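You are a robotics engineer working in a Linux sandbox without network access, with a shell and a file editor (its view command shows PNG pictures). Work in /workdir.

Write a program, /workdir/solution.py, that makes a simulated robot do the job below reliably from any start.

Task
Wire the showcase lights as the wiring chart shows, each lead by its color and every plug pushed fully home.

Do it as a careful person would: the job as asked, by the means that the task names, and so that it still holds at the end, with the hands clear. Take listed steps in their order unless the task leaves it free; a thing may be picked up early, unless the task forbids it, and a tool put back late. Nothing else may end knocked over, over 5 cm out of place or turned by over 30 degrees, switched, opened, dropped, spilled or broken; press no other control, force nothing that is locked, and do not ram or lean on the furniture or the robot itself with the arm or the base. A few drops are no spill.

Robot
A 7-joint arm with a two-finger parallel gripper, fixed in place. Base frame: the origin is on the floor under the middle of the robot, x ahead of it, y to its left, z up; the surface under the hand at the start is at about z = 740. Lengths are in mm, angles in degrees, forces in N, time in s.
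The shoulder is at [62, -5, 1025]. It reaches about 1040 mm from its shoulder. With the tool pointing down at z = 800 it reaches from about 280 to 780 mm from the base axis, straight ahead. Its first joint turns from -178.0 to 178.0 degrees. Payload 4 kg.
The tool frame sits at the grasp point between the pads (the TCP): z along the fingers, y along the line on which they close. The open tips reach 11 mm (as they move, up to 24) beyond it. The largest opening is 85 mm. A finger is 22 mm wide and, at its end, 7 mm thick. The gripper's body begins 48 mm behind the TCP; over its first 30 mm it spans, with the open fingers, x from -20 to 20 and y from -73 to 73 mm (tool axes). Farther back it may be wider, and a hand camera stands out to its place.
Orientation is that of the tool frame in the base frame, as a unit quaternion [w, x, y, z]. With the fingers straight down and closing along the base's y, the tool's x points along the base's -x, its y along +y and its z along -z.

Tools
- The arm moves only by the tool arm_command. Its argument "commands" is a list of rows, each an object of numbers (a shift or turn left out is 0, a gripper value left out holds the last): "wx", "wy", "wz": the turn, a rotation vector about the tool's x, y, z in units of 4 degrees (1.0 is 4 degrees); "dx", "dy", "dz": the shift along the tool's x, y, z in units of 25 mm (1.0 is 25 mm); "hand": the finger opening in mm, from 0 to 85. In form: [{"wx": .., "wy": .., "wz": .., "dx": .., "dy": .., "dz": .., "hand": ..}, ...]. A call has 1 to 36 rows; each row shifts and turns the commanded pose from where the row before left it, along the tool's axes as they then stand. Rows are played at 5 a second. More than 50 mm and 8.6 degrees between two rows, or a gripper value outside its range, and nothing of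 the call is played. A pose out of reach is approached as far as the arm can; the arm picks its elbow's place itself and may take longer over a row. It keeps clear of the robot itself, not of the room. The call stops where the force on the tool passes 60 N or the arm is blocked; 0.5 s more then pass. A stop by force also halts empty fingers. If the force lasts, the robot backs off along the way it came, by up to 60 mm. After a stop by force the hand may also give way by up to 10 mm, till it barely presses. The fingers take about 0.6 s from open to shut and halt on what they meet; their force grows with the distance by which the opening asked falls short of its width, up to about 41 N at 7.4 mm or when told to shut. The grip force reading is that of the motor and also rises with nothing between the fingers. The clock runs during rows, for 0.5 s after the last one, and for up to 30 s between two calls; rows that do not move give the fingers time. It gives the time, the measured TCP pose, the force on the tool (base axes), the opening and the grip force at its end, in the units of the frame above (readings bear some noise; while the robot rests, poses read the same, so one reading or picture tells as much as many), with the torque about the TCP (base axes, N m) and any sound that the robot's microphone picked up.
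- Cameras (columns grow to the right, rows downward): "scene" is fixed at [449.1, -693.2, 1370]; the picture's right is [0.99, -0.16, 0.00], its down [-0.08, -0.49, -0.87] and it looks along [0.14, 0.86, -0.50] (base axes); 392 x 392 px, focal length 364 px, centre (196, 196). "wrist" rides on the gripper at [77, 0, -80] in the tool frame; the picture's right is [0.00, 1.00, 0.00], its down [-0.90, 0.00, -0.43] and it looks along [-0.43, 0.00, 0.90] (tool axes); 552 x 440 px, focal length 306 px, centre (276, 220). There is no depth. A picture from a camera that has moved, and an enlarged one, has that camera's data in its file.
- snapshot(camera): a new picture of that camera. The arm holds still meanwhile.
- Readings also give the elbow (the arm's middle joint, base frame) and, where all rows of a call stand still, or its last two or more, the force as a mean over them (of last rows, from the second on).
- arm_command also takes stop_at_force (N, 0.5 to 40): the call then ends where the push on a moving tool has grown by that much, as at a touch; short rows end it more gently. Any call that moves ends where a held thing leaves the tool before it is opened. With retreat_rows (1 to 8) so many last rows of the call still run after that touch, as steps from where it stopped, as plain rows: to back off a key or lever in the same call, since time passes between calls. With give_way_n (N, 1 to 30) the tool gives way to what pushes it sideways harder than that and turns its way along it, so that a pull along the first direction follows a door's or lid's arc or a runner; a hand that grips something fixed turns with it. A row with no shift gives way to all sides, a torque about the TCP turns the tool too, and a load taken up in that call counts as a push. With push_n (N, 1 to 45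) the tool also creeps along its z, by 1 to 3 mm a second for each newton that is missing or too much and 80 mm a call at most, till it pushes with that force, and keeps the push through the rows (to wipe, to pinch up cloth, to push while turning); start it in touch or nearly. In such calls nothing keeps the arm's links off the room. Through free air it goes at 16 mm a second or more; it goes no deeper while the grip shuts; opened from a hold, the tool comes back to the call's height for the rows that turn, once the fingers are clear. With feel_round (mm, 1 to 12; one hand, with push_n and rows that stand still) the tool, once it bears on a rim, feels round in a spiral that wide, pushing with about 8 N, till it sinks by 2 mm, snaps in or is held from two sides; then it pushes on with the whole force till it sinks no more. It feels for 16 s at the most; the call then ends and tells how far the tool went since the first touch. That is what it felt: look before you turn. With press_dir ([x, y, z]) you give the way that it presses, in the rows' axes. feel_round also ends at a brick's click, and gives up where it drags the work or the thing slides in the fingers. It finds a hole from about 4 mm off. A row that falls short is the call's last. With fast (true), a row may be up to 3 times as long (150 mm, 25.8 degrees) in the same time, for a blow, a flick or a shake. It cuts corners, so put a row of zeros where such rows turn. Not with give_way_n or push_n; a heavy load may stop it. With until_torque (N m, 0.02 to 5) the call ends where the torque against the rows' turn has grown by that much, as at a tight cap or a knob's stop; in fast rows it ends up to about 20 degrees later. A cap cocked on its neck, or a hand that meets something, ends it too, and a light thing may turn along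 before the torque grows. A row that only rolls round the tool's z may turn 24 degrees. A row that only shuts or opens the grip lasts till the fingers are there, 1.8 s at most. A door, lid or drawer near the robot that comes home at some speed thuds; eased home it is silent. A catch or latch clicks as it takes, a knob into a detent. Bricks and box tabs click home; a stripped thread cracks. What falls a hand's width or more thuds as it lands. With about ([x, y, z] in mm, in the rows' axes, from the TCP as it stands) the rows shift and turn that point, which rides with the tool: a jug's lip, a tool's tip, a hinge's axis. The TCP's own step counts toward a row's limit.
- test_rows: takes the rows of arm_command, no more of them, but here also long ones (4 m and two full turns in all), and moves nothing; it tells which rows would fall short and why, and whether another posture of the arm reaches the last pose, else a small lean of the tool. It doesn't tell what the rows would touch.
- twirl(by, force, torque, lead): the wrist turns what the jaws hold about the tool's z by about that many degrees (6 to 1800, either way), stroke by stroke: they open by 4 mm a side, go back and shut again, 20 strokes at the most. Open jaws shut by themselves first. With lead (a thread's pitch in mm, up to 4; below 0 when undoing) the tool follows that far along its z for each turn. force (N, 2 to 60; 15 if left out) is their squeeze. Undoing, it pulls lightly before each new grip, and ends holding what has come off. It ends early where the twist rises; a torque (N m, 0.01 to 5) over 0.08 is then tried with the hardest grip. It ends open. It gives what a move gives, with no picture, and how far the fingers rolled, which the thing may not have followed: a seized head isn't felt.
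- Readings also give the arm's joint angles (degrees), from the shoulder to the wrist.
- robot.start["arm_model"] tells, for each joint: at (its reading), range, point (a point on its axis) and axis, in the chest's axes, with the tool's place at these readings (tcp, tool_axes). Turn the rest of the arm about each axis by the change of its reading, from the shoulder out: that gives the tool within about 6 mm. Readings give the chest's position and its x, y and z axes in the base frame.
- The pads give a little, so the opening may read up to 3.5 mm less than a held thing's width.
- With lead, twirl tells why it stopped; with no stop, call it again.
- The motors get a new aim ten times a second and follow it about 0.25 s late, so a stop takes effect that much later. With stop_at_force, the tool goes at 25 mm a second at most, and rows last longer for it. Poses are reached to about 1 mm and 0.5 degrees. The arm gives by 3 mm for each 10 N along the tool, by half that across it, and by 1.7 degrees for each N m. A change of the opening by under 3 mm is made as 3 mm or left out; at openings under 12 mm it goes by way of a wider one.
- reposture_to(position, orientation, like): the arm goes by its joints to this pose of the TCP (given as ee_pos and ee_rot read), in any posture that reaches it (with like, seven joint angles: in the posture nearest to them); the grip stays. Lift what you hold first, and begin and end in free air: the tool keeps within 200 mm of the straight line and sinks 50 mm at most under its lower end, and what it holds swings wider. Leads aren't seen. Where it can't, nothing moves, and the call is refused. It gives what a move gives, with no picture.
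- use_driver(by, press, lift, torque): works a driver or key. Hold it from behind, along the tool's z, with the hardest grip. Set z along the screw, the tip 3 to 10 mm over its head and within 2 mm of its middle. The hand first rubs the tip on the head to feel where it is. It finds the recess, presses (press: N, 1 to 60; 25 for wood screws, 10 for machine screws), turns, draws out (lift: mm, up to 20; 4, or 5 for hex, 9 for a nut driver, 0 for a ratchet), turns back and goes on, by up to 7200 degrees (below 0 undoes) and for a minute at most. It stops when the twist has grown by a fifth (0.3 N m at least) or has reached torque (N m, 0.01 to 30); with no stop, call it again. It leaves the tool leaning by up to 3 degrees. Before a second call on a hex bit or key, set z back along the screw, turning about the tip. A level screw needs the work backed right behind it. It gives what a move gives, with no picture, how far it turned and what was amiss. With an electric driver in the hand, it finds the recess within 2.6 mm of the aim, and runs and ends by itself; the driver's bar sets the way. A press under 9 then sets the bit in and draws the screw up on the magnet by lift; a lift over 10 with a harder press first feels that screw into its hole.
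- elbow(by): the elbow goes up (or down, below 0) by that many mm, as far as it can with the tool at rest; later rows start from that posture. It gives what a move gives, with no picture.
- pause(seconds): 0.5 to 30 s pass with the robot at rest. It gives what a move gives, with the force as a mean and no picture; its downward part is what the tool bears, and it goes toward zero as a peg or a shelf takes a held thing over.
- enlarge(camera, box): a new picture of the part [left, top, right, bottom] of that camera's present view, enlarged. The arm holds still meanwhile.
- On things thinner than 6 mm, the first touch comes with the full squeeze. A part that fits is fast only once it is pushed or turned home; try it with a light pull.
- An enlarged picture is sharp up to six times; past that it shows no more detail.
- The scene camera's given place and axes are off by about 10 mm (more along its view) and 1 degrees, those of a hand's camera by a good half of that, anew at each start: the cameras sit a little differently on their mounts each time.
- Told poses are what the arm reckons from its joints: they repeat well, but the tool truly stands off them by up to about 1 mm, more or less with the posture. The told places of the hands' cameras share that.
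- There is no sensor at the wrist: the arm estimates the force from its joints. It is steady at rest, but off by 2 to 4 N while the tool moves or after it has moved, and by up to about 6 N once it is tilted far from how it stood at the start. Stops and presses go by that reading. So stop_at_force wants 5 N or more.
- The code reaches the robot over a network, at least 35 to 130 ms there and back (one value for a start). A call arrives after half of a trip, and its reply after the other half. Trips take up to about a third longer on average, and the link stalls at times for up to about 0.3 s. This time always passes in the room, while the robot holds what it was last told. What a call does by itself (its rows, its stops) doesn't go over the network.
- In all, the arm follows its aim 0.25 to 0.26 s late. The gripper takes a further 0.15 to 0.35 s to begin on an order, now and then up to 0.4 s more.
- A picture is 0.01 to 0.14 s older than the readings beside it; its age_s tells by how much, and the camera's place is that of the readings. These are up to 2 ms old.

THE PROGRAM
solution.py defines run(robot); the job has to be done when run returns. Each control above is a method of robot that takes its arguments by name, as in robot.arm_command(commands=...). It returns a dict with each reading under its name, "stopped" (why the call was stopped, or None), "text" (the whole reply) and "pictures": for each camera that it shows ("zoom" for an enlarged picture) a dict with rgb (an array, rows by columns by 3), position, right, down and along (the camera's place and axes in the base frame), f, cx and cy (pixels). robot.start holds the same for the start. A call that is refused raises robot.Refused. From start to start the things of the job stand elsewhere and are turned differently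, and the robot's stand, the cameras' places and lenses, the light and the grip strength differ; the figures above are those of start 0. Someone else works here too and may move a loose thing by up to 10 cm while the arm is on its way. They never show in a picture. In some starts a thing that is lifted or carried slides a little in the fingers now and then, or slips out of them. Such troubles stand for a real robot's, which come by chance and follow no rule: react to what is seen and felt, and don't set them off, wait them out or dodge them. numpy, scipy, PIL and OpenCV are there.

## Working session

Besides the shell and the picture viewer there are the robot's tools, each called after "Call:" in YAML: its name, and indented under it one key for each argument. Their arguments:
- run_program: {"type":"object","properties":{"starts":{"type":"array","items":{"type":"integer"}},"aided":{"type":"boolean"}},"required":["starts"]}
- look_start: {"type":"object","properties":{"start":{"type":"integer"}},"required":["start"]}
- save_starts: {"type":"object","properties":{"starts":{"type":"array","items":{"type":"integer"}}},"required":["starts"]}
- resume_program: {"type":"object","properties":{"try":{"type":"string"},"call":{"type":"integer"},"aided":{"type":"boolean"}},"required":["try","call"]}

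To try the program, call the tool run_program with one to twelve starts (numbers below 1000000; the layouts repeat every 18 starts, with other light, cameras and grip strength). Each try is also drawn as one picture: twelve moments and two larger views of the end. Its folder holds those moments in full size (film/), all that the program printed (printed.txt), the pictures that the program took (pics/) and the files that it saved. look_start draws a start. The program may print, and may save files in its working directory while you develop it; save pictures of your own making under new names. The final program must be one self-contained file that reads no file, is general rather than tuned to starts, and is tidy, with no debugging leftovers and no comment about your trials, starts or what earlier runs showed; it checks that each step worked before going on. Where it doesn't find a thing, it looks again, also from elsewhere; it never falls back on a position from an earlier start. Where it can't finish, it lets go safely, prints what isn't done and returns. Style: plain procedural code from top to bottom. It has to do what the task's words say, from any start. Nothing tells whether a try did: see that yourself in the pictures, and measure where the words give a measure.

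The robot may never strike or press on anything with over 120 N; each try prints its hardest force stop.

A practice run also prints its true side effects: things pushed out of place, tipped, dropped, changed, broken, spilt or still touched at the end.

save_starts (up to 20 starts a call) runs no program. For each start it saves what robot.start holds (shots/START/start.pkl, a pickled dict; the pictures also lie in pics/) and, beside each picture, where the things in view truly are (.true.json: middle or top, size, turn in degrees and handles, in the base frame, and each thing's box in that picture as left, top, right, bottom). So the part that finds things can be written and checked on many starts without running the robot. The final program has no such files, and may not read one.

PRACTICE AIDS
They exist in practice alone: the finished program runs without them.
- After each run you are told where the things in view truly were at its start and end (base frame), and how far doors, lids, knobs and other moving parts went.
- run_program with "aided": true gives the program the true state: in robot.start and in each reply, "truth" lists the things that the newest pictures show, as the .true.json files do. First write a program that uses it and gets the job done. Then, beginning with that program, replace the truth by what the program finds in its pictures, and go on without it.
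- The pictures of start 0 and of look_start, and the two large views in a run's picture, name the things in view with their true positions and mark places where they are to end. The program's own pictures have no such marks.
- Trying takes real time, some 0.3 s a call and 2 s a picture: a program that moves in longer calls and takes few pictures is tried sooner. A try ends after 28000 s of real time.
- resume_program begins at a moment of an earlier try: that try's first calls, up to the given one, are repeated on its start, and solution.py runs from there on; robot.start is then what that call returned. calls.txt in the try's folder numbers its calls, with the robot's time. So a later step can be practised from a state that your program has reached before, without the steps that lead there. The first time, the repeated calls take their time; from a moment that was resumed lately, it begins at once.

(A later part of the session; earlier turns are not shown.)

```bash
cd /workdir && sed -n 1,420p solution.py
```

```text
"""Wire the showcase lights.

The row of devices is found in the scene picture and its sockets are measured with the wrist
camera. Then, lead by lead, each plug is found by its color, gripped, carried to its socket and
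pushed in until it snaps. A last look at every socket decides what has to be done again.
"""
from types import SimpleNamespace

import cv2
import numpy as np
from scipy.optimize import least_squares
from scipy.spatial.transform import Rotation

# The devices stand in one row. Row frame: origin at the power supply's socket,
# u to the right along the row, v into the sockets, w up.
# Socket: (u, radius of its hole, grey level of the face round it)
SOCKETS = {
    "power supply OUT": (0, 3.3, 15), "dimmer IN": (110, 3.3, 98),
    "dimmer SENSOR": (160, 2.2, 98), "dimmer OUT": (210, 3.3, 98),
    "splitter IN": (314, 3.3, 36), "splitter A": (358, 3.3, 36),
    "splitter B": (402, 3.3, 36), "splitter C": (446, 3.3, 36),
    "shelf light IN": (555, 3.3, 88), "puck light IN": (660, 3.3, 100),
}
# Device: (left end, right end, depth, grey level of its top, of its face)
DEVICES = [(-78, 30, 60, 45, 15), (86, 234, 86, 180, 98), (292, 469, 50, 80, 36),
           (536, 574, 240, 190, 88), (641, 679, 80, 190, 100)]
DOOR_SENSOR_US, DOOR_SENSOR_VS = (-128, -40), (-108, -72)
# Heights in the row frame; LYING_W is that of the axis of a plug on the bench.
BENCH_W, BOARD_W, DEVICE_TOP_W = -32.3, -10.5, 15.0
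LYING_W = BENCH_W + 6.5
BENCH_Z = 740.0

# The wiring chart: each lead's sockets, from left to right.
WIRING = {
    "red": ["power supply OUT", "dimmer IN"],
    "blue": ["dimmer OUT", "splitter IN"],
    "black": ["dimmer SENSOR"],
    "yellow": ["splitter A", "shelf light IN"],
    "green": ["splitter C", "puck light IN"],
}

# Plug frame: origin in the middle of its body, x towards the pin, z up.
BODY_HALF = 14.0
PIN = {"black": 14.0, "red": 9.5, "blue": 9.5, "yellow": 9.5, "green": 9.5}
PICK_OPENING = 26
MOST_STANDING_OUT = 1.2

UP = np.array([0.0, 0.0, 1.0])
# The wrist camera in the tool frame; the wrist's distance from the TCP and, at most, from the shoulder.
CAMERA_AT = np.array([77.0, 0.0, -81.7])
CAMERA_AXES = np.array([[0, -0.9027, -0.4303], [1, 0, 0], [0, -0.4303, 0.9027]])
WRIST_LENGTH, ARM_REACH = 310.0, 700.0


# ---------------------------------------------------------------- geometry

def turn(axis, degrees):
    return Rotation.from_euler(axis, degrees, degrees=True).as_matrix()


def tool_axes(heading, pitch=0.0, roll=0.0):
    """Fingers down, camera behind; pitch leans them ahead, roll to the left."""
    return turn("z", heading) @ turn("x", roll) @ turn("y", -pitch) @ np.diag([-1.0, 1.0, -1.0])


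def to_base(row, points):
    """From the row frame to the base frame; a row is its origin and the azimuth of its v axis."""
    return row[:3] + np.asarray(points, float) @ turn("z", row[3] - 90).T


def to_row(row, points):
    return (np.asarray(points, float) - row[:3]) @ turn("z", row[3] - 90)


def view_of(picture, mount=np.zeros(6)):
    """A picture with its camera's pose, corrected by the mount's shift and turn."""
    axes = np.column_stack([picture["right"], picture["down"], picture["along"]])
    return SimpleNamespace(
        rgb=picture["rgb"], f=picture["f"], centre=np.array([picture["cx"], picture["cy"]]),
        at=picture["position"] + axes @ mount[:3],
        axes=axes @ Rotation.from_rotvec(mount[3:], degrees=True).as_matrix())


def in_tool(picture):
    """The same wrist picture with its camera's pose given in the tool frame."""
    right, down, along = CAMERA_AXES.T
    return dict(picture, position=CAMERA_AT, right=right, down=down, along=along)


def project(view, points):
    local = (points - view.at) @ view.axes
    return view.centre + view.f * local[..., :2] / np.maximum(local[..., 2:], 1e-3)


def rays(view, pixels):
    flat = (pixels - view.centre) / view.f
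    ways = np.concatenate([flat, np.ones_like(flat[..., :1])], -1) @ view.axes.T
    return ways / np.linalg.norm(ways, axis=-1, keepdims=True)


def sample(image, pixels, outside=np.nan):
    grid = np.clip(pixels - 0.5, -9, 9999).astype(np.float32)
    return cv2.remap(image, grid[..., 0], grid[..., 1], cv2.INTER_LINEAR,
                     borderMode=cv2.BORDER_CONSTANT, borderValue=(outside,) * 3)


def grey(rgb):
    return rgb.astype(np.float32).mean(axis=2)


def lattice(*steps):
    return np.stack(np.meshgrid(*steps, indexing="ij"), -1).reshape(-1, len(steps))


def around(half, step):
    return np.arange(-half, half + step / 2, step)


# ---------------------------------------------------------------- moving

def pose(job):
    w, x, y, z = job.reading["ee_rot"]
    return np.array(job.reading["ee_pos"]), Rotation.from_quat([x, y, z, w]).as_matrix()


def rows_between(start, goal, step):
    """Rows of arm_command that lead straight from one (position, axes) to another."""
    (p0, axes), (p1, goal_axes) = start, goal
    twist = Rotation.from_matrix(axes.T @ goal_axes).as_rotvec(degrees=True)
    count = int(max(1, np.ceil(np.linalg.norm(p1 - p0) / step), np.ceil(np.linalg.norm(twist) / 7)))
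    rows = []
    for _ in range(count):
        values = np.r_[axes.T @ (p1 - p0) / count / 25, twist / count / 4]
        rows.append(dict(zip(("dx", "dy", "dz", "wx", "wy", "wz"), map(float, values))))
        axes = axes @ Rotation.from_rotvec(twist / count, degrees=True).as_matrix()
    return rows


def play(job, rows, **options):
    for first in range(0, len(rows), 36):
        job.reading = job.robot.arm_command(commands=rows[first:first + 36], **options)
        if job.reading["stopped"]:
            return False
    return True


def move(job, *waypoints, hand=None, step=30, **options):
    """Go through the (position, axes) waypoints and settle; True if the last one was reached."""
    path = [pose(job), *waypoints]
    rows = [r for a, b in zip(path, path[1:]) for r in rows_between(a, b, step)] + [{}, {}]
    if hand is not None:
        rows[0]["hand"] = float(hand)
    return play(job, rows, **options) and np.linalg.norm(pose(job)[0] - path[-1][0]) < 4


def photo(job):
    return job.robot.snapshot(camera="wrist")["pictures"]["wrist"]


# ---------------------------------------------------------------- the row of devices

def row_pattern():
    """Points on and before the devices (row frame) with their grey level and brownness."""
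    points, looks = [], []

    def add(us, vs, ws, level, brown=0.0):
        block = lattice(us, vs, ws)
        points.append(block)
        looks.append(np.tile([np.log(level), brown], (len(block), 1)))

    for left, right, depth, top, face in DEVICES:
        us = np.linspace(left + 5, right - 5, (right - left) // 16 + 1)
        add(us, np.linspace(6, depth - 6, depth // 40 + 2), [DEVICE_TOP_W], top)
        add(us, [0], [-4], face)
        add(np.r_[left - 10, us, right + 10], [-2], [-21], 70, 0.5)
        add([left - 9, right + 9], [5, 15], [BOARD_W], 100, 0.5)
        add(np.r_[left - 25, us, right + 25], [-28], [BENCH_W], 115, 0.17)
    return np.concatenate(points), np.concatenate(looks)


def row_scores(views, yaw, origins, blur):
    """How well the pattern of the row matches the views, for each origin at this yaw."""
    points, looks = row_pattern()
    places = origins[:, None] + points @ turn("z", yaw - 90).T
    total = np.zeros(len(origins))
    for view in views:
        seen = sample(view.features[blur], project(view, places))
        valid = np.isfinite(seen[..., 0])
        count = valid.sum(1) + 1e-6
        seen = np.nan_to_num(seen)
        for channel in (0, 1):
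            a, b = seen[..., channel], valid * looks[:, channel]
            sa, sb = a.sum(1), b.sum(1)
            spread = ((a * a).sum(1) - sa * sa / count + 0.003 * len(points)) \
                * ((b * b).sum(1) - sb * sb / count + 0.003 * len(points))
            total += ((a * b).sum(1) - sa * sb / count) / np.sqrt(spread) * np.sqrt(count / len(points))
    return total / (2 * len(views))


def add_row_features(view, hidden=None):
    """Give the view images of its grey level and brownness, at two blurs."""
    logs = np.log(view.rgb.astype(np.float32) + 8)
    image = np.dstack([logs.mean(axis=2), logs[..., 0] - logs[..., 2]])
    view.features = {blur: cv2.GaussianBlur(image, (0, 0), blur) for blur in (1, 2)}
    if hidden is not None:
        for features in view.features.values():
            features[hidden] = np.nan
    return view


def polish_row(views, row, half, step, half_yaw, step_yaw):
    """The best score and place of the row on a grid round this place."""
    middle = np.array([300.0, 0.0, 0.0])
    best = (-1.0, row)
    for yaw in row[3] + around(half_yaw, step_yaw):
        origin = to_base(row, middle) - turn("z", yaw - 90) @ middle
        origins = origin + lattice(around(half, step), around(half, step), [0])
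        scores = row_scores(views, yaw, origins, 1)
        best = max(best, (scores.max(), np.r_[origins[scores.argmax()], yaw]), key=lambda b: b[0])
    return best


def search_row(view):
    """The best place for the row anywhere round the robot, with its sockets towards it."""
    places = lattice(np.arange(-620, 100, 16.0), np.arange(400, 760, 12.0), [BENCH_Z - BENCH_W])
    found = []
    for yaw in np.arange(-180, 180, 3.0):
        origins = places @ turn("z", yaw - 90).T
        middles = project(view, origins + turn("z", yaw - 90) @ [300, 0, 0])
        origins = origins[((middles > 0) & (middles < view.rgb.shape[1::-1])).all(1)]
        if len(origins):
            scores = row_scores([view], yaw, origins, 2)
            found.append((scores.max(), np.r_[origins[scores.argmax()], yaw]))
    found.sort(key=lambda f: -f[0])
    polished = [polish_row([view], row, 16, 4, 3, 1) for _, row in found[:6]]
    return max(polished, key=lambda f: f[0], default=(0.0, None))


# ---------------------------------------------------------------- the hand camera's mount

def finger_outline(width):
    """Points on the open pads' outline, each with a partner 0.4 mm inside it (tool frame)."""
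    arc = np.radians(np.arange(10, 90, 10))
    edge = [(-11, z, -1, 0) for z in np.arange(-14, 4, 1.5)] + [(x, 9.3, 0, 1) for x in np.arange(-6, 7, 1.5)]
    edge += [(-6 - 5 * np.cos(a), 4.3 + 5 * np.sin(a), -np.cos(a), np.sin(a)) for a in arc]
    points = [(x, width / 2, z, nx, 0, nz) for x, z, nx, nz in edge]
    points += [(9.86, width / 2 + y, 7.47, 0.77, 0, 0.64) for y in np.arange(0.5, 6.6, 0.5)]
    points = np.array(points)
    points = np.concatenate([points, points * [1, -1, 1, 1, -1, 1]])
    return points[:, :3], points[:, 3:]


def fit_mount_shift(pictures, width, mount):
    """Shift of the camera that lays the pads' known outline on the fingers in the pictures."""
    brightest = np.max([grey(p["rgb"]) for p in pictures], axis=0)
    view = view_of(in_tool(pictures[0]), np.r_[0, 0, 0, mount[3:]])
    image = np.minimum(brightest, 0.85 * np.median(brightest[:200]))
    points, normals = finger_outline(width)
    shift = np.zeros(3)
    for half, step, gap, blur in ((15, 1.0, 1.6, 1.5), (2, 0.25, 0.8, 0.8), (0.4, 0.08, 0.6, 0.6)):
        shifts = shift + lattice(*[around(half, step)] * 3)
        moved = points - (shifts @ CAMERA_AXES.T)[:, None]
        smooth = cv2.GaussianBlur(image, (0, 0), blur)
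        contrast = sample(smooth, project(view, moved + gap * normals), 0) \
            - sample(smooth, project(view, moved - gap * normals), 0)
        shift = shifts[contrast.mean(1).argmax()]
    return shift


def behind_fingers(picture, mount, width, margin=1.0):
    """Mask of the pixels in which the gripper may hide the room."""
    view = view_of(in_tool(picture), mount)
    height, breadth = picture["rgb"].shape[:2]
    ways = rays(view, np.dstack(np.meshgrid(np.arange(breadth), np.arange(height))) + 0.5)
    ahead = np.minimum(ways[..., 0], -1e-6)
    near, far = (view.at + ways * ((x - view.at[0]) / ahead)[..., None] for x in (11, -11))
    beyond = near[..., 2] > finger_reach(width) - 4.2 + margin
    between = (np.maximum(abs(near[..., 1]), abs(far[..., 1])) < width / 2 - margin) & (far[..., 2] > -22)
    return ~(beyond | between)


def finger_reach(width):
    """How far the finger tips stand beyond the TCP."""
    return float(np.interp(width, [0, 13, 28, 40, 60, 85], [24.0, 24.0, 23.4, 22.2, 18.8, 11.0]))


# ---------------------------------------------------------------- sockets

def find_socket(view, row, name, near, window):
    """Pixel of the socket's middle within `window` mm of `near` (row frame), and its match."""
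    _, radius, level = SOCKETS[name]
    step = 0.2
    us = around(window + 6, step)
    face = near + np.dstack([*np.meshgrid(us, -us), np.zeros((len(us), len(us)))])[..., [0, 2, 1]]
    image = sample(grey(view.rgb), project(view, to_base(row, face)), 0)
    distance = np.hypot(*np.meshgrid(around(6, step), around(6, step)))
    ring = 27 + 61 * np.clip((distance - radius) / step + 0.5, 0, 1) \
        + (level - 88) * np.clip((distance - radius - 0.7) / step + 0.5, 0, 1)
    blur = max(0.15, 0.7 * np.linalg.norm(to_base(row, near) - view.at) / view.f)
    ring = cv2.GaussianBlur(ring.astype(np.float32), (0, 0), blur / step, borderType=cv2.BORDER_REPLICATE)
    match = cv2.matchTemplate(image, ring, cv2.TM_CCOEFF_NORMED)
    i, j = np.unravel_index(match.argmax(), match.shape)
    if not (0 < i < len(match) - 1 and 0 < j < len(match) - 1):
        return None, 0.0
    di, dj = ((a - c) / (2 * (a - 2 * b + c) - 1e-9) for a, b, c in (match[i - 1:i + 2, j], match[i, j - 1:j + 2]))
    middle = near + [(j + dj) * step - window, 0, window - (i + di) * step]
    return project(view, to_base(row, middle)), float(match[i, j])


def fit_sockets(job, pictures, window):
    """Fit the row, each socket and the camera's turn to the pictures; tells how often each socket was seen."""
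    names = list(SOCKETS)
    nominal = np.array([[SOCKETS[name][0], 0.0, 0.0] for name in names])
    hidden = behind_fingers(pictures[0], job.mount, 85, margin=3)
    sightings = []
    for k, picture in enumerate(pictures):
        view = view_of(picture, job.mount)
        for s, name in enumerate(names):
            x, y = project(view, to_base(job.row, job.sockets[name])).astype(int)
            if 25 < x < hidden.shape[1] - 25 and 25 < y < hidden.shape[0] - 25 and not hidden[y + 8, x]:
                pixel, match = find_socket(view, job.row, name, job.sockets[name], window)
                if match > 0.68:
                    sightings.append((k, s, *pixel))
    if len(sightings) < 10:
        return dict.fromkeys(names, 0)
    sightings = np.array(sightings)
    shot, socket = sightings[:, :2].astype(int).T

    def misfit(x):
        places = to_base(x[:4], nominal + x[7:37].reshape(-1, 3))
        slack = x[37:].reshape(-1, 3)
        pixels = np.zeros((len(sightings), 2))
        for k, picture in enumerate(pictures):
            view = view_of(picture, np.r_[job.mount[:3], x[4:7]])
            pixels[shot == k] = project(view, places[socket[shot == k]] - slack[k])
        return np.r_[(pixels - sightings[:, 2:]).ravel() / 0.25, x[4:7] / 0.7, x[7:37], x[37:] / 0.4]

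    first = np.r_[job.row, job.mount[3:], np.zeros(30 + 3 * len(pictures))]
    fit = least_squares(misfit, first, loss="soft_l1", max_nfev=40)
    fit = least_squares(misfit, fit.x, loss="cauchy", f_scale=2, max_nfev=40)
    job.row, job.mount = fit.x[:4], np.r_[job.mount[:3], fit.x[4:7]]
    job.sockets = dict(zip(names, nominal + fit.x[7:37].reshape(-1, 3)))
    good = abs(fit.fun[:2 * len(sightings)].reshape(-1, 2)).max(1) < 4
    return {name: int((good & (socket == s)).sum()) for s, name in enumerate(names)}


# ---------------------------------------------------------------- plugs in pictures

def ramp(values, zero, one):
    return np.clip((values - zero) / (one - zero), 0, 1)


def color_maps(rgb, bench):
    """For each lead color, how strongly each pixel shows it (1 on the lead, 0 on the bench)."""
    level = cv2.GaussianBlur(rgb.astype(np.float32), (0, 0), 0.6) / bench.astype(np.float32)
    r, g, b = np.moveaxis(level, 2, 0)
    top = level.max(axis=2)
    scale = np.maximum(top, 0.3)
    maps = {"red": ramp((r - g - np.maximum(g - b, 0)) / scale, 0.1, 0.45),
            "blue": ramp((b - np.maximum(r, g)) / scale, 0.18, 0.45),
            "yellow": ramp((np.minimum(r, g) - b) / scale, 0.28, 0.52),
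            "green": ramp(np.minimum(g - r, 2.2 * (g - b)) / scale, 0.1, 0.4)}
    colored = cv2.dilate(np.max(list(maps.values()), axis=0), np.ones((3, 3)))
    # Shadows keep the bench's warm hue; black plastic is cooler.
    cool = cv2.GaussianBlur((b - r) / (top + 0.05), (0, 0), 0.7) + 0.5 * np.maximum(0.55 - top, 0)
    maps["black"] = ramp(top, 0.85, 0.62) * ramp(cool, 0.05, 0.15) * ramp(colored, 0.6, 0)
    return maps


def look(job, box=None):
    """A wrist view, whole or enlarged, with its color maps; what the gripper hides is NaN."""
    picture = photo(job) if box is None else job.robot.enlarge(camera="wrist", box=box)["pictures"]["zoom"]
    return with_maps(job, picture, job.reading["width"])


def with_maps(job, picture, width):
    view = view_of(picture, job.mount)
    view.picture = picture
    hidden = behind_fingers(picture, job.mount, width)
    if picture["f"] < 400:
        spots = to_base(job.row, lattice(np.arange(-150, 800, 8), np.arange(-280, -30, 8), [BENCH_W]))
        shown = sample(np.where(hidden[..., None], np.nan, view.rgb).astype(np.float32), project(view, spots)[None])[0]
        shown = shown[np.isfinite(shown[:, 0])]
        if len(shown) > 150:
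            job.bench_rgb = np.median(shown, axis=0)
    view.maps = {color: np.where(hidden, np.nan, m).astype(np.float32)
                 for color, m in color_maps(view.rgb, job.bench_rgb).items()}
    return view


def plug_stencil(heading):
    """Weights on a 1 mm grid that answer to a plug's body and strain relief at this heading."""
    u, v = np.meshgrid(around(30, 1), around(30, 1))
    ahead = v * np.cos(np.radians(heading)) - u * np.sin(np.radians(heading))
    aside = abs(u * np.cos(np.radians(heading)) + v * np.sin(np.radians(heading)))
    parts = [(1.0, (abs(ahead) < 12.5) & (aside < 6) & (aside > 2.5)),
             (0.3, (abs(ahead + 20) < 4.5) & (aside < 2.8)),
             (-0.8, (abs(ahead) < 14) & (abs(aside - 11.5) < 2)),
             (-0.3, (abs(ahead + 22) < 3.5) & (abs(aside - 8) < 2)),
             (-0.4, (abs(ahead - 21.5) < 3) & (aside < 7))]
    return sum(weight * part / part.sum() for weight, part in parts).astype(np.float32) / 1.3


def loose_plugs(job, view, color):
    """Plugs of this color that lie on the bench in the view, best first."""
    us, vs = np.arange(-260.0, 900), np.arange(-335.0, 20)
    spots = to_base(job.row, np.dstack([*np.meshgrid(us, vs), np.full((len(vs), len(us)), LYING_W)]))
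    shown = sample(view.maps[color], project(view, spots))
    whole = cv2.erode(np.isfinite(shown).astype(np.uint8), np.ones((25, 25))) > 0
    shown = np.nan_to_num(shown)
    headings = np.arange(-180, 180, 10)
    scores = np.array([cv2.filter2D(shown, -1, plug_stencil(h)) for h in headings])
    at_sensor = np.outer(abs(vs - np.clip(vs, *DOOR_SENSOR_VS)) < 12, abs(us - np.clip(us, *DOOR_SENSOR_US)) < 6)
    best = scores.max(axis=0) * whole * (vs < -6)[:, None] * ~at_sensor
    seated = project(view, to_base(job.row, lattice([SOCKETS[name][0] for name in job.plugged], [-4, -14, -24], [0])))
    plugs = []
    while best.max() > 0.55 and len(plugs) < 3:
        i, j = np.unravel_index(best.argmax(), best.shape)
        score, at = best[i, j], spots[i, j]
        best[max(i - 24, 0):i + 25, max(j - 24, 0):j + 25] = 0
```

```bash
cd /workdir && sed -n 420,800p solution.py
```

```text
        best[max(i - 24, 0):i + 25, max(j - 24, 0):j + 25] = 0
        mm_per_pixel = np.linalg.norm(at - view.at) / view.f
        if not (np.linalg.norm(seated - project(view, at), axis=1) * mm_per_pixel < 12).any():
            axes = turn("z", job.row[3] + headings[scores[:, i, j].argmax()])
            plugs.append(SimpleNamespace(at=at, axes=axes, score=score))
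    return plugs


def body_outline(view, at, axes):
    """Points on the plug's body (its own frame) that form its outline, and their normals in the view."""
    ball = lattice(*[around(1, 0.5)] * 3)
    ball = ball[abs(ball).max(axis=1) == 1]
    corners = lattice([-12, 12], [-4.5, 4.5], [-4.5, 4.5])
    points = (corners[:, None] + 2 * ball / np.linalg.norm(ball, axis=1, keepdims=True)).reshape(-1, 3)
    pixels = project(view, at + points @ axes.T)
    hull = cv2.convexHull(pixels.astype(np.float32), returnPoints=False)[:, 0]
    hull = np.r_[hull, hull[0]]
    steps = np.diff(pixels[hull], axis=0)
    run_length = np.r_[0, np.cumsum(np.linalg.norm(steps, axis=1))]
    marks = np.linspace(0, run_length[-1], 120, endpoint=False) + 1e-6
    outline = np.column_stack([np.interp(marks, run_length, points[hull, k]) for k in range(3)])
    normals = steps[np.searchsorted(run_length, marks) - 1, ::-1] * [1, -1]
    return outline, normals / np.linalg.norm(normals, axis=1, keepdims=True)


def fit_plug(views, color, plug, leeway, reach=(4.0, 2.0, 1.0), front=BODY_HALF + 1):
    """Move a plug (by about `leeway`: mm, then degrees, in its own axes) onto its outline in the views."""
    def moved(x):
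        return plug.at + plug.axes @ x[:3], plug.axes @ Rotation.from_rotvec(x[3:], degrees=True).as_matrix()

    def misfit(x):
        at, axes = moved(x)
        gaps = [((project(view, at + points @ axes.T) - edges) * normals).sum(axis=1) / scale / 0.5
                for view, points, normals, edges, scale in matches]
        return np.concatenate(gaps + [x / leeway])

    x = np.zeros(6)
    for span in reach:
        matches, shown = [], 0
        for view in views:
            at, axes = moved(x)
            points, normals = body_outline(view, at, axes)
            points, normals = points[points[:, 0] < front], normals[points[:, 0] < front]
            scale = view.f / np.linalg.norm(at - view.at)
            offsets = around(span + 0.8, 0.1)
            lines = project(view, at + points @ axes.T)[:, None] + normals[:, None] * offsets[:, None] * scale
            profile = sample(view.maps[color], lines)
            drop = np.nan_to_num(profile[:, :-16] - profile[:, 16:], nan=-1)
            peak = drop.argmax(axis=1)
            near = (abs(np.arange(drop.shape[1]) - peak[:, None]) <= 10) \
                * np.maximum(drop - 0.6 * drop.max(axis=1)[:, None], 0)
            place = (near * offsets[8:-8]).sum(axis=1) / (near.sum(axis=1) + 1e-9)
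            ends = np.clip(peak[:, None] + [-2, 18], 0, len(offsets) - 1)
            clear = np.isfinite(np.take_along_axis(profile, ends, axis=1)).all(axis=1)
            good = (drop.max(axis=1) > 0.35) & clear
            edges = lines[:, len(offsets) // 2] + normals * place[:, None] * scale
            matches.append((view, points[good], normals[good], edges[good], scale))
            shown += np.isfinite(profile[:, len(offsets) // 2]).sum()
        x = least_squares(misfit, x, loss="soft_l1", f_scale=0.7).x
    at, axes = moved(x)
    fitting = int((abs(misfit(x)[:-6]) < 1.2).sum())
    return SimpleNamespace(at=at, axes=axes, shift=x, fitting=fitting, share=fitting / max(shown, 1))


def heading_of(job, axes):
    """Degrees by which the x axis points left of the way into the sockets."""
    return (np.degrees(np.arctan2(axes[1, 0], axes[0, 0])) - job.row[3] + 180) % 360 - 180


# ---------------------------------------------------------------- getting ready

def wrist_distance(job, position, axes):
    return np.linalg.norm(position - WRIST_LENGTH * axes[:, 2] - job.shoulder)


def in_reach(job, position, axes):
    return wrist_distance(job, position, axes) <= ARM_REACH


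def over_row(job, point, heading=0.0, pitch=0.0):
    """Tool pose at a point of the row frame, leaned no more than the arm's reach demands."""
    position = to_base(job.row, point)
    leans = sorted(lattice(np.arange(0, 31, 5), around(35, 5)), key=np.linalg.norm)
    choices = [tool_axes(job.row[3] + heading, pitch + more, roll) for more, roll in leans]
    return position, next((axes for axes in choices if in_reach(job, position, axes)), choices[0])


def reposture(job, position, axes, like):
    x, y, z, w = map(float, Rotation.from_matrix(axes).as_quat())
    try:
        job.reading = job.robot.reposture_to(position=position.tolist(), orientation=[w, x, y, z],
                                             like=[float(angle) for angle in like])
    except job.robot.Refused:
        return False
    return True


def take_posture(job):
    """Bring the arm before the row with its wrist flipped: only so can the hand turn far both ways."""
    if job.reading["joint angles"][5] < 0:
        return
    position, axes = over_row(job, [230, -170, 270])
    move(job, (position, pose(job)[1]), hand=85)
    offset = position - job.shoulder
    azimuth = np.degrees(np.arctan2(offset[1], offset[0]))
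    hand_turn = (job.row[3] - azimuth + 180) % 360 - 180
    reposture(job, position, axes, [azimuth, 20, 0, 90, 0, 75, hand_turn - 180])
    # The wrist can flip only where it is nearly straight.
    for lean in (35, 40):
        straight = job.shoulder + turn("z", azimuth) @ [490, 0, -75], tool_axes(azimuth, lean)
        move(job, straight)
        joints = job.reading["joint angles"]
        if reposture(job, *straight, [azimuth + 10, joints[1], 10, joints[3], 130, -5, 50]):
            break
    move(job, (position, axes))


def survey(job):
    """Measure the camera's mount and the sockets from pictures along the row; True if they were seen."""
    pictures = []
    for point, heading, pitch in (([330, -190, 200], 0, 15), ([560, -130, 130], 0, 20), ([600, -95, 90], -15, 25),
                                  ([400, -95, 90], 12, 25), ([300, -95, 90], -15, 20), ([150, -95, 90], 12, 20),
                                  ([30, -85, 90], 0, 15), ([90, -150, 160], 0, 10)):
        move(job, over_row(job, point, heading, pitch), hand=85)
        pictures.append(photo(job))
    width = job.reading["width"]
    job.mount[:3] = fit_mount_shift(pictures, width, job.mount)
    hidden = behind_fingers(pictures[0], job.mount, width, margin=3)
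    views = [add_row_features(view_of(picture, job.mount), hidden) for picture in pictures]
    _, job.row = polish_row(views, job.row, 66, 6, 4, 1)
    _, job.row = polish_row(views, job.row, 6, 2, 1, 0.33)
    for window in (9, 4, 3):
        counts = fit_sockets(job, pictures, window)
        job.mount[:3] = fit_mount_shift(pictures, width, job.mount)
    with_maps(job, pictures[0], width)
    job.wrist_view = view_of(in_tool(pictures[0]), job.mount)
    return sum(counts.values()) >= 15 and sum(count > 0 for count in counts.values()) >= 8


def find_sockets(job):
    """Find the row in the scene picture, else by looking round with the hand, and survey it."""
    view = add_row_features(view_of(job.robot.start["pictures"]["scene"]))
    for azimuth in (0, -35, 0, 35, 70, 35, 0):
        job.mount = np.zeros(6)
        job.sockets = {name: np.array([socket[0], 0.0, 0.0]) for name, socket in SOCKETS.items()}
        score, job.row = search_row(view)
        if score > 0.5:
            take_posture(job)
            if survey(job):
                return True
        move(job, (job.shoulder + turn("z", azimuth) @ [450, 0, 60], tool_axes(azimuth, 35)), hand=85)
        picture = photo(job)
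        view = add_row_features(view_of(picture), behind_fingers(picture, np.zeros(6), 85, margin=12))
    return False


# ---------------------------------------------------------------- room round a plug

def level_axes(job, heading):
    return turn("z", job.row[3] + heading)


def clutter(view, colors, at, axes, xs, ys, z=0.0):
    """Area (mm2) that these colors cover of a patch given in 1 mm steps along the axes."""
    pixels = project(view, at + lattice(xs, ys, [z]) @ axes.T)[None]
    return int(np.any([sample(view.maps[color], pixels) > 0.5 for color in colors], axis=0).sum())


def others(color):
    return [other for other in WIRING if other != color]


def covered(view, color, plug):
    """Whether another lead lies across the plug."""
    return clutter(view, others(color), plug.at, plug.axes, around(12, 1), around(6, 1), 7.5) > 12


def crowded(view, color, plug):
    """Whether a cord lies where the finger tips would come down."""
    beside = np.r_[-21:-7, 8:22]
    return clutter(view, others(color), plug.at, plug.axes, around(15, 1), beside, -4.5) \
        + clutter(view, [color], plug.at, plug.axes, around(13, 1), beside[abs(beside) > 11], -4.5) > 20


def hand_fits(job, at, axes, half_width=27):
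    """Whether the fingers can come down here clear of the boards, the door sensor and the seated plugs."""
    fixed = [lattice(np.arange(left - 18, right + 22, 4), np.arange(-2, 60, 4), [0]) for left, right, *_ in DEVICES]
    fixed += [lattice(np.arange(*DOOR_SENSOR_US, 4), np.arange(*DOOR_SENSOR_VS, 4), [0])]
    fixed += [lattice(SOCKETS[name][0] + around(6, 6), np.arange(-46, 0, 4), [0]) for name in job.plugged]
    offsets = (to_base(job.row, np.concatenate(fixed)) - at) @ axes
    return not (abs(offsets[:, :2]) < [14.5, half_width]).all(axis=1).any()


def seated_course(job, color):
    """Points on the curve that the lead takes on once it is plugged in."""
    us = [SOCKETS[name][0] for name in WIRING[color]]
    if len(us) == 1:
        knots = np.array([[us[0], -38], [us[0], -125], [60, -185], [-20, -185]])
    else:
        bend = 0.0011 * (us[1] - us[0]) ** 2 - 232
        knots = np.array([[us[0], -38], [us[0], bend], [us[1], bend], [us[1], -38]])
    t = np.linspace(0, 1, 60)[:, None]
    curve = np.hstack([(1 - t) ** 3, 3 * t * (1 - t) ** 2, 3 * t ** 2 * (1 - t), t ** 3]) @ knots
    curve = np.r_[curve, lattice(us, np.arange(-36, 0, 6))]
    return to_base(job.row, np.c_[curve, np.full(len(curve), LYING_W)])


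def gap_to(course, at, axes):
    """Distance of a plug from a lead's course."""
    return np.linalg.norm(course - (at + np.outer([-12, 0, 12], axes[:, 0]))[:, None], axis=2).min()


def resting_cost(job, view, color, at, axes):
    """How ill a place suits a loose plug: clutter, the next lead's course, the reach and the bench's edge."""
    u, v, _ = to_row(job.row, at)
    distance = np.linalg.norm((at - job.shoulder)[:2])
    askew = abs(heading_of(job, axes))
    cost = clutter(view, others(color), at, axes, around(30, 1), around(27, 1)) + 0.3 * askew + 3 * max(askew - 80, 0) \
        + 2 * max(distance - 720, 0) + 5 * max(350 - distance, 0) + 3 * max(-210 - v, 0)
    if color != job.next_lead:
        cost += 25 * max(36 - gap_to(job.course, at, axes), 0) \
            + sum(70 for left, right in job.swept if left < u < right) \
            + 2 * clutter(view, [job.next_lead], at, axes, np.arange(-60, 25), around(12, 1))
    return cost if v > -255 and hand_fits(job, at, axes) else np.inf


# ---------------------------------------------------------------- taking a plug

def overview(job, u, v=-150, w=230):
    move(job, over_row(job, [u, v, w]), hand=85)
    return look(job)


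def search(job, color, count):
    """Look for the lead's loose plugs, from further places until all of them are seen."""
    usual = job.last_seen.get(color, np.mean([SOCKETS[name][0] for name in WIRING[color]]))
    best = []
    for u, v, w in ((np.clip(usual, 80, 540), -120, 210), (150, -150, 230), (350, -150, 230), (550, -150, 230),
                    (620, -90, 150), (400, -80, 150), (200, -80, 150), (0, -90, 150)):
        plugs = loose_plugs(job, overview(job, u, v, w), color)[:count]
        best = max(best, plugs, key=lambda found: sum(plug.score for plug in found))
        if sum(plug.score > 0.7 for plug in best) == count:
            break
    return best


def grip_pose(job, aim, heading, pitch, roll, clearance):
    """Tool pose that sets the pads on both sides of a point, with their tips just above the bench."""
    axes = tool_axes(job.row[3] + heading, pitch, roll)
    corners = lattice([-11, 11], [-PICK_OPENING / 2 - 7, PICK_OPENING / 2 + 7], [finger_reach(13)])
    height = job.row[2] + BENCH_W + clearance - (corners @ axes.T)[:, 2].min()
    return aim - axes[:, 2] * (height - aim[2]) / -axes[2, 2], axes


def usual_hold(pitch):
    """A plug's pose in the tool frame when it is gripped at this pitch."""
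    return SimpleNamespace(at=np.array([-1.5, 0.0, 20.0 + pitch / 5]), axes=tool_axes(0, pitch).T)


def seat_axes(job, name, held):
    """Tool axes that point the held plug into the socket, rolled as the arm's reach demands."""
    home = to_base(job.row, job.sockets[name] - [0, BODY_HALF, 0])
    choices = [level_axes(job, 0) @ turn("x", roll) @ held.axes.T for roll in sorted(around(36, 3), key=abs)]
    return min(choices, key=lambda axes: max(wrist_distance(job, home - axes @ held.at, axes), ARM_REACH))


def hand_turns_to(job, at, heading):
    """Whether the wrist's range lets the hand take this heading there."""
    x, y, _ = (at - job.shoulder) @ level_axes(job, 0)
    return abs(heading) < 135 and -150 < heading - np.degrees(np.arctan2(y, x)) < 120


def seat_in_reach(job, name, pitch, most_roll):
    """Whether a plug that is gripped at this pitch can be pushed home in the socket."""
    held = usual_hold(pitch)
    axes = seat_axes(job, name, held)
    position = to_base(job.row, job.sockets[name] - [0, BODY_HALF, 0]) - axes @ held.at
    return in_reach(job, position, axes) and abs(axes[2, 1]) < np.sin(np.radians(most_roll))


def choose_lean(job, at, heading, name):
    """The least pitch and roll of the hand with which it reaches a plug and, if named, its socket."""
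    leans = sorted(lattice(np.arange(0, 25, 4), around(12, 3)), key=lambda lean: np.hypot(lean[0], 2.5 * lean[1]))
    for most_roll in (22, 37):
        for pitch, roll in leans:
            if in_reach(job, *grip_pose(job, at, heading, pitch, roll, 2)) \
                    and (name is None or seat_in_reach(job, name, pitch, most_roll)):
                return pitch, roll
    return None


def find_again(job, view, color, plug):
    """The plug as this view shows it; None if it is no longer there."""
    near = [seen for seen in loose_plugs(job, view, color) if np.linalg.norm(seen.at - plug.at) < 20]
    return fit_plug([view], color, near[0], [5, 5, 0.01, 0.01, 0.01, 10]) if near else None


def hand_view(job, held):
    """An enlarged view of the plug between the fingers, in the tool frame."""
    x, y = project(job.wrist_view, held.at - [8, 0, 0])
    view = look(job, [int(x) - 75, int(y) - 60, int(x) + 75, int(y) + 60])
    return SimpleNamespace(**vars(view_of(in_tool(view.picture), job.mount)), maps=view.maps)


def holding(job):
    return 11.5 < job.reading["width"] < 14.6


def let_go(job, opening=PICK_OPENING, back=0):
    """Set the fingers to this opening and draw the hand off along them, `back` mm away from the row."""
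    play(job, [{"hand": float(opening)}, {}, {}])
    position, axes = pose(job)
    clear = position - 25 * axes[:, 2] - back * level_axes(job, 0)[:, 0]
    move(job, (clear, axes), (clear + 35 * UP, axes), step=15)


def take(job, color, plug, flip, lean, clearance):
    """Grip the plug's body; its pose in the tool frame, or None if the grip is no good."""
    heading = heading_of(job, plug.axes @ flip)
    position, axes = grip_pose(job, plug.at - 1.5 * plug.axes[:, 0], heading, *lean, clearance)
    if not move(job, (position + 55 * UP, axes), (position + 22 * UP, axes), hand=PICK_OPENING):
        return None
    if move(job, (position, axes), step=8, stop_at_force=8):
        position, axes = pose(job)
        play(job, [{"hand": 0.0}, {}, {}])
    if holding(job):
        held = SimpleNamespace(at=(plug.at - position) @ axes * [1, 0, 1], axes=tool_axes(0, lean[0]).T @ flip)
        view = hand_view(job, held)
        held = fit_plug([view], color, held, [4, 0.01, 0.01, 0.01, 0.01, 0.01])
        if held.fitting >= 8 and abs(held.shift[0]) < 5 and not covered(view, color, held):
            held.taken_at = position, axes
            return held
    let_go(job)
    return None


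def lay_down(job, position, axes):
    """Carry the held plug to this tool pose on the bench and let it go."""
    here, here_axes = pose(job)
    before_row = to_row(job.row, here)[1] > -55 and here[2] > position[2] + 12
    lifted = here - 25 * level_axes(job, 0)[:, 0] * before_row
    lifted[2] = max(here[2], position[2] + 45)
    for waypoint in ((lifted, here_axes), (position + 45 * UP, axes), (position + 2 * UP, axes)):
        if holding(job):
            move(job, waypoint, step=15, stop_at_force=10)
    let_go(job)


def pick_up(job, color, plug, name=None):
    """Take the plug, fit for the named socket. If it lies badly for that, lay it better and return None."""
    backwards = not hand_turns_to(job, plug.at, heading_of(job, plug.axes))
    flip = turn("z", 180 * backwards)
    heading = heading_of(job, plug.axes @ flip)
    lean = choose_lean(job, plug.at, heading, None if backwards else name)
    held = None
    if lean is not None:
        move(job, grip_pose(job, plug.at, heading, *lean, 62), hand=PICK_OPENING)
        view = look(job)
        plug = find_again(job, view, color, plug)
        if plug is None:
            return None
        if not hand_fits(job, plug.at, plug.axes):
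            if slide(job, view, color, plug):
                return None
        elif not covered(view, color, plug):
            held = take(job, color, plug, flip, lean, 5.0 if crowded(view, color, plug) else 2.2)
    if held is None:
        drag(job, color, plug)
    elif backwards:
        position, axes = held.taken_at
        position = position - level_axes(job, 0)[:, 0] * max(to_row(job.row, position)[1] + 60, 0)
        lay_down(job, position, turn("z", -80 * np.sign(heading_of(job, plug.axes))) @ axes)
        return None
    return held


# ---------------------------------------------------------------- freeing a plug

def slide(job, view, color, plug):
    """Slide a plug out of a narrow place under the shut finger tips; False if that is no option."""
    level = level_axes(job, 0)
```

```bash
cd /workdir && sed -n 800,1105p solution.py
```

```text
    level = level_axes(job, 0)
    goals = [goal for goal in plug.at + lattice(np.arange(-60, 1, 10), around(40, 10), [0]) @ level.T
             if hand_fits(job, goal, plug.axes, 37)
             and all(hand_fits(job, at, level, 12) for at in np.linspace(plug.at, goal, 8))]
    lean = choose_lean(job, plug.at, 0, None)
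    if not goals or lean is None or covered(view, color, plug) or times_tried(job, plug.at) > 1:
        return False
    goal = min(goals, key=lambda at: resting_cost(job, view, color, at, plug.axes) + 2 * np.linalg.norm(at - plug.at))
    job.tried.append(plug.at)
    position, axes = grip_pose(job, plug.at + 6.5 * UP, 0, *lean, 8)
    if move(job, (position + 55 * UP, axes), (position + 18 * UP, axes), hand=0):
        move(job, (position, axes), step=4, stop_at_force=6)
        play(job, rows_between((plug.at, axes), (goal, axes), 4), push_n=8)
    let_go(job, 0)
    return True


def times_tried(job, at):
    return sum(np.linalg.norm(earlier - at) < 12 for earlier in job.tried)


def cord_behind(job, view, color, plug):
    """Points on the plug's cord, 8 mm apart, each with the heading that leads along it to the plug."""
    at, heading = plug.at - 24 * plug.axes[:, 0], heading_of(job, plug.axes)
    at[2] = job.row[2] + BENCH_W + 3
    # Where another cord hides this one, the trail follows that.
    cords = np.max([view.maps[color]] + [0.4 * view.maps[other] for other in others(color)], axis=0)
    steps = lattice(around(33, 3), around(5, 1))
    trail = []
    for _ in range(18):
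        lines = np.array([at + lattice(-np.arange(2, 25, 2), [aside], [0]) @ level_axes(job, heading + bend).T
                          for bend, aside in steps])
        shown = np.nan_to_num(sample(cords, project(view, lines))).mean(axis=1) * (1 - abs(steps) @ [0.004, 0.02])
        if shown.max() < 0.2:
            break
        bend, aside = np.average(steps, axis=0, weights=np.maximum(shown - 0.85 * shown.max(), 0))
        heading += bend
        at = at + level_axes(job, heading) @ [-8, aside, 0]
        trail.append((at, heading))
    return trail


def plan_drag(job, view, color, plug):
    """Where to take the plug's cord and where to pull it, so that the plug ends up lying free."""
    grips, plans = [], []
    for at, heading in cord_behind(job, view, color, plug):
        axes = level_axes(job, heading)
        if hand_fits(job, at, axes) and clutter(view, [color], at, axes, around(10, 1), around(4, 1)) > 30:
            beside = clutter(view, others(color), at, axes, around(14, 1), around(17, 1)) \
                + clutter(view, [color], at, axes, around(12, 1), np.r_[-16:-6, 7:17])
            grips.append((3 * beside + 100 * times_tried(job, at) + 0.4 * np.linalg.norm(plug.at - at), at, heading))
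    for grip_cost, at, heading in sorted(grips, key=lambda grip: grip[0])[:4]:
        x, y, _ = (plug.at - at) @ level_axes(job, heading)
        length, lag = np.hypot(x, y), np.arctan2(y, x)
        for swing, pull in lattice(around(90, 15), [35, 55, 75, 95, 115]):
            goal = at - pull * level_axes(job, heading + swing)[:, 0]
            # The plug trails after the gripped point like a cart.
            left_over = 2 * np.arctan(np.tan((lag - np.radians(swing)) / 2) * np.exp(-pull / length))
            axes = level_axes(job, heading + swing + np.degrees(left_over))
            landing = goal + length * axes[:, 0] + (plug.at - at) * UP
            pulls_plug = abs(np.degrees(lag) - swing) < 85 and np.linalg.norm(landing - plug.at) > 28
            on_bench = to_row(job.row, goal)[1] > -295 and np.linalg.norm((goal - job.shoulder)[:2]) > 300
            if pulls_plug and on_bench and hand_fits(job, goal, axes):
                way = level_axes(job, heading + swing)
                across = clutter(view, others(color), goal, way, np.arange(-15, pull), around(8, 1))
                cost = grip_cost + resting_cost(job, view, color, landing, axes) \
                    + 2 * across + 0.3 * pull + 0.4 * abs(swing)
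                plans.append((cost, at, heading, goal, swing + np.degrees(left_over - lag)))
    return min((plan for plan in plans if np.isfinite(plan[0])), key=lambda plan: plan[0], default=None)


def drag(job, color, plug):
    """Pull a plug that cannot be gripped where it lies to a free spot by its cord."""
    u, v, _ = to_row(job.row, plug.at - 50 * plug.axes[:, 0])
    view = overview(job, u, min(v - 15, -60), 160)
    plug = find_again(job, view, color, plug)
    plan = plug and plan_drag(job, view, color, plug)
    if not plan:
        return
    _, at, heading, goal, swing = plan
    job.tried.append(at)
    heading = (heading + swing / 2 + 100) % 180 - 100 - swing / 2
    leans = sorted(lattice(around(20, 5), around(10, 5)), key=lambda lean: np.hypot(lean[0], 2.5 * lean[1]))
    lean = next((lean for lean in leans if in_reach(job, *grip_pose(job, at, heading, *lean, 0))), leans[0])
    position, axes = grip_pose(job, at, heading, *lean, 0.5)
    if move(job, (position + 60 * UP, axes), (position + 25 * UP, axes), hand=18):
        move(job, (position, axes), step=8, stop_at_force=8)
        if abs(pose(job)[0][2] - position[2]) < 2:
            play(job, [{"hand": 0.0}, {}, {}])
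            if 1 < job.reading["width"] < 8:
                pulled = grip_pose(job, goal, heading + swing, *lean, 6.5)
                move(job, (position + 6 * UP, axes), pulled, step=12, stop_at_force=10)
    let_go(job, 18)


def free_spot(job, view, color, plug, fellows):
    """The best place nearby to park a plug: its middle and its axes."""
    spots = []
    for u, v in lattice(around(108, 12), np.arange(-60, 100, 12)):
        at = plug.at + to_base(job.row, [u, v, 0]) - job.row[:3]
        # It turns a little towards the way it goes, as its cord would have it.
        axes = level_axes(job, np.clip(heading_of(job, plug.axes) - 0.25 * u, -45, 45))
        if np.hypot(u, v) > 20 and np.isfinite(sample(view.maps[color], project(view, at)[None, None])).all():
            near = sum(max(48 - np.linalg.norm(fellow.at - at), 0) for fellow in fellows if fellow is not plug)
            spots.append((resting_cost(job, view, color, at, axes) + 15 * near + np.hypot(u, v) + max(-v, 0), at, axes))
    return min(spots, key=lambda spot: spot[0], default=(np.inf, None, None))


def clear_way(job, tried):
    """Move one loose plug that the next lead would bury or carry along; False if there is none."""
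    goals = [SOCKETS[name][0] for name in WIRING[job.next_lead]]
    view = overview(job, np.clip(np.mean(goals), 150, 540))
    places = [to_row(job.row, plug.at)[0] for plug in loose_plugs(job, view, job.next_lead)[:len(goals)]]
    job.swept = [(u - 25, goals[0]) for u in sorted(places)[:1]] + [(goals[-1], u + 25) for u in sorted(places)[-1:]]
    for color in [color for color in others(job.next_lead) if free_sockets(job, color)]:
        plugs = loose_plugs(job, view, color)[:len(free_sockets(job, color))]
        for plug in sorted(plugs, key=lambda plug: -to_row(job.row, plug.at)[0]):
            riding = clutter(view, [job.next_lead], plug.at, plug.axes, np.arange(-48, 0), around(9, 1), -3) > 28
            in_way = riding or gap_to(job.course, plug.at, plug.axes) < 22
            if in_way and not any(np.linalg.norm(plug.at - earlier) < 10 for earlier in tried):
                tried.append(plug.at)
                cost, at, axes = free_spot(job, view, color, plug, plugs)
                held = pick_up(job, color, plug) if np.isfinite(cost) else None
                if held is not None:
                    position, tool = held.taken_at
                    swing = turn("z", heading_of(job, axes) - heading_of(job, tool @ held.axes))
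                    lay_down(job, at + swing @ (position - plug.at), swing @ tool)
                return True
    return False


# ---------------------------------------------------------------- plugging in

def push(job, **options):
    """Push the held plug straight into the row; True if it was heard to snap home."""
    inward = level_axes(job, 0)[:, 0] @ pose(job)[1]
    play(job, [{}] * 12, push_n=24, press_dir=inward.tolist(), **options)
    snapped = "snap" in job.reading["text"]
    play(job, [{}] * 6, push_n=1, press_dir=inward.tolist())
    return snapped


def touch_pose(job, held, color, name):
    """Tool pose at which the held plug's tip is at the socket's mouth."""
    axes = seat_axes(job, name, held)
    tip = held.at + held.axes[:, 0] * (BODY_HALF + PIN[color])
    return to_base(job.row, job.sockets[name]) - axes @ tip, axes


def carry(job, held, color, name):
    """Bring the held plug before its socket; False if it slipped out or its cord caught."""
    touch, axes = touch_pose(job, held, color, name)
    inward = level_axes(job, 0)[:, 0]
    position, taken_axes = held.taken_at
    return move(job, (position + 48 * UP, taken_axes), (touch - 45 * inward + 25 * UP, axes),
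                (touch - 12 * inward + 12 * UP, axes), (touch - 10 * inward, axes), step=20, stop_at_force=10)


def tipped(held, degrees):
    """The hold if the cord has tipped the plug nose down by this much."""
    axes = held.axes @ turn("y", degrees)
    return SimpleNamespace(at=held.at + BODY_HALF * (held.axes - axes)[:, 0], axes=axes)


def plug_in(job, held, color, name):
    """Push the carried plug home, if it still sits right in the fingers; True if it snapped in."""
    inward = level_axes(job, 0)[:, 0]
    view = hand_view(job, held)
    seen = fit_plug([view], color, held, [4, 0.01, 0.01, 0.01, 0.01, 0.01])
    if not holding(job) or abs(seen.shift[0]) > 2.5 or seen.fitting < 0.4 * held.fitting:
        return False
    for tip, feel in ((0, False), (0, True), (6, True), (-6, True), (12, True)):
        touch, axes = touch_pose(job, tipped(held, tip), color, name)
        move(job, (touch - 8 * inward, axes), (touch - 2 * inward, axes), step=8)
        if (feel and push(job, feel_round=4)) or (holding(job) and push(job)):
            return True
        position, tilted_axes = pose(job)
        move(job, (position - inward * ((position - touch) @ inward + 8), tilted_axes), step=5)
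        if not holding(job):
            break
    return False


def resting_pose(job, held, name):
    """Tool pose that lays the held plug down before its socket, away from where it was taken."""
    axes = level_axes(job, 0) @ held.axes.T
    for v in (-55, -100):
        position = to_base(job.row, [SOCKETS[name][0], v, LYING_W]) - axes @ held.at
        if np.linalg.norm(position - held.taken_at[0]) > 25 and in_reach(job, position, axes):
            return position, axes
    return held.taken_at


def free_sockets(job, color):
    return [name for name in WIRING[color] if name not in job.plugged]


def wire_one(job, color, other_end):
    """One try at seating the lead's next plug; True if it was seated."""
    free = free_sockets(job, color)
    plugs = sorted(search(job, color, len(free)), key=lambda plug: to_row(job.row, plug.at)[0])
    if not plugs:
        return False
    places, goals = [to_row(job.row, plug.at)[0] for plug in plugs], [SOCKETS[name][0] for name in free]
    job.last_seen[color] = np.mean(places)
    # The left plug goes to the left socket. The one that need not pass the other goes first.
    left_first = abs(goals[0] - places[0]) + 500 * (goals[0] > places[-1] - 30) \
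        <= abs(goals[-1] - places[-1]) + 500 * (goals[-1] < places[0] + 30)
    plug, name = (plugs[0], free[0]) if left_first != other_end else (plugs[-1], free[-1])
    held = pick_up(job, color, plug, name)
    if held is None:
        return False
    if not carry(job, held, color, name):
        snagged = holding(job)
        lay_down(job, *held.taken_at)
        if snagged:
            drag(job, color, plug)
        return False
    if not plug_in(job, held, color, name):
        lay_down(job, *resting_pose(job, held, name))
        return False
    job.plugged[name] = color
    let_go(job, back=4)
    return True


def wire_lead(job, color):
    """Clear other leads' plugs out of this lead's way, then seat its plugs."""
    job.next_lead, job.course, job.swept = color, seated_course(job, color), []
    tried = []
    while any(free_sockets(job, other) for other in others(color)) and len(tried) < 4:
        if not clear_way(job, tried):
            break
    failures = 0
    while failures < 4 and free_sockets(job, color):
        failures = 0 if wire_one(job, color, other_end=failures == 2) else failures + 1


# ---------------------------------------------------------------- checking

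def seated_plug(job, name):
    """The socket's plug as it is seen from above, or None if there is none."""
    color, view = job.plugged[name], overview(job, SOCKETS[name][0], -35, 75)
    home = SimpleNamespace(at=to_base(job.row, job.sockets[name] - [0, BODY_HALF, 0]), axes=level_axes(job, 0))
    plug = fit_plug([view], color, home, [5, 1, 0.01, 8, 0.01, 2], (6.0, 3.0, 1.5, 1.0), front=10)
    top = clutter(view, [color], home.at, home.axes, np.arange(-13, 0), around(4, 1), 6.5)
    return plug if top > 50 else None


def push_again(job, name, plug):
    """Grip a plug that stands out of its socket and push it home; if it doesn't snap, take it out again."""
    pitch = next((pitch for pitch in range(0, 24, 4) if seat_in_reach(job, name, pitch, 22)), 24)
    held = usual_hold(pitch)
    axes = seat_axes(job, name, held)
    position = plug.at - axes @ (held.at - [3, 0, 0])
    if move(job, (position - 50 * axes[:, 2], axes), (position - 25 * axes[:, 2], axes), hand=PICK_OPENING) \
            and move(job, (position, axes), step=8, stop_at_force=8):
        play(job, [{"hand": 0.0}, {}, {}])
        if holding(job) and not push(job):
            move(job, (position - 30 * level_axes(job, 0)[:, 0], axes), step=4)
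            del job.plugged[name]
            lay_down(job, *grip_pose(job, to_base(job.row, [SOCKETS[name][0], -75, LYING_W]), 0, pitch, 0, 3))
            return
    let_go(job, back=4)


def check_seats(job):
    """Look at each plugged socket and strike off the empty ones; returns the plugs that stand out."""
    plugs = {name: seated_plug(job, name) for name in SOCKETS if name in job.plugged}
    job.plugged = {name: color for name, color in job.plugged.items() if plugs[name] is not None}
    return {name: plugs[name] for name in job.plugged if plugs[name].shift[0] < -MOST_STANDING_OUT}


def wire_all(job):
    """Wire lead after lead, in further rounds for what is left; returns the sockets that are still amiss."""
    standing_out = {}
    for _ in range(5):
        for name, plug in standing_out.items():
            push_again(job, name, plug)
        for color in WIRING:
            if free_sockets(job, color):
                wire_lead(job, color)
        standing_out = check_seats(job)
        amiss = list(standing_out) + [name for color in WIRING for name in free_sockets(job, color)]
        if not amiss:
            break
    overview(job, 330)
    return amiss


def run(robot):
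    start = robot.start
    joints = start["arm_model"]["point"]
    # plugged: socket -> color; last_seen: color -> u of its plugs; tried: where a plug was slid or a cord pulled
    job = SimpleNamespace(robot=robot, reading=start, plugged={}, last_seen={}, tried=[],
                          shoulder=np.array(start["chest position"]) + [joints[0][0], joints[0][1], joints[1][2]])
    if not find_sockets(job):
        print("Not done: the sockets were not found, so no lead is plugged in.")
        return
    try:
        amiss = wire_all(job)
    except robot.Refused as refusal:
        let_go(job)
        print("The robot refused a call:", refusal)
        amiss = [name for color in WIRING for name in free_sockets(job, color)]
    print("Not done: no plug is fully home in " + ", ".join(amiss) if amiss else "All leads are plugged in.")
```

```bash
cd /workdir && ls runs | tail -50 | tr '\n' ' '; echo; cat runs/025_start1012/printed.txt | cut -c1-220 | head -220
```

```text
016_start214 016_start215 017_start202 017_start24 017_start25 017_start26 017_start29 017_start31 017_start33 017_start35 018_start202 019_start202 020_start202 021_start36 021_start37 021_start38 021_start39 021_start40 021_start41 021_start45 021_start46 021_start48 021_start50 022_start37 022_start39 022_start42 022_start43 022_start44 022_start47 022_start49 022_start51 023_start1000 023_start1001 023_start1002 023_start1003 023_start1004 023_start1005 023_start1006 023_start1007 023_start1008 023_start1009 023_start1010 023_start1011 024_start1011 025_start1006 025_start1011 025_start1012 025_start1015 025_start212 025_start33 
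```

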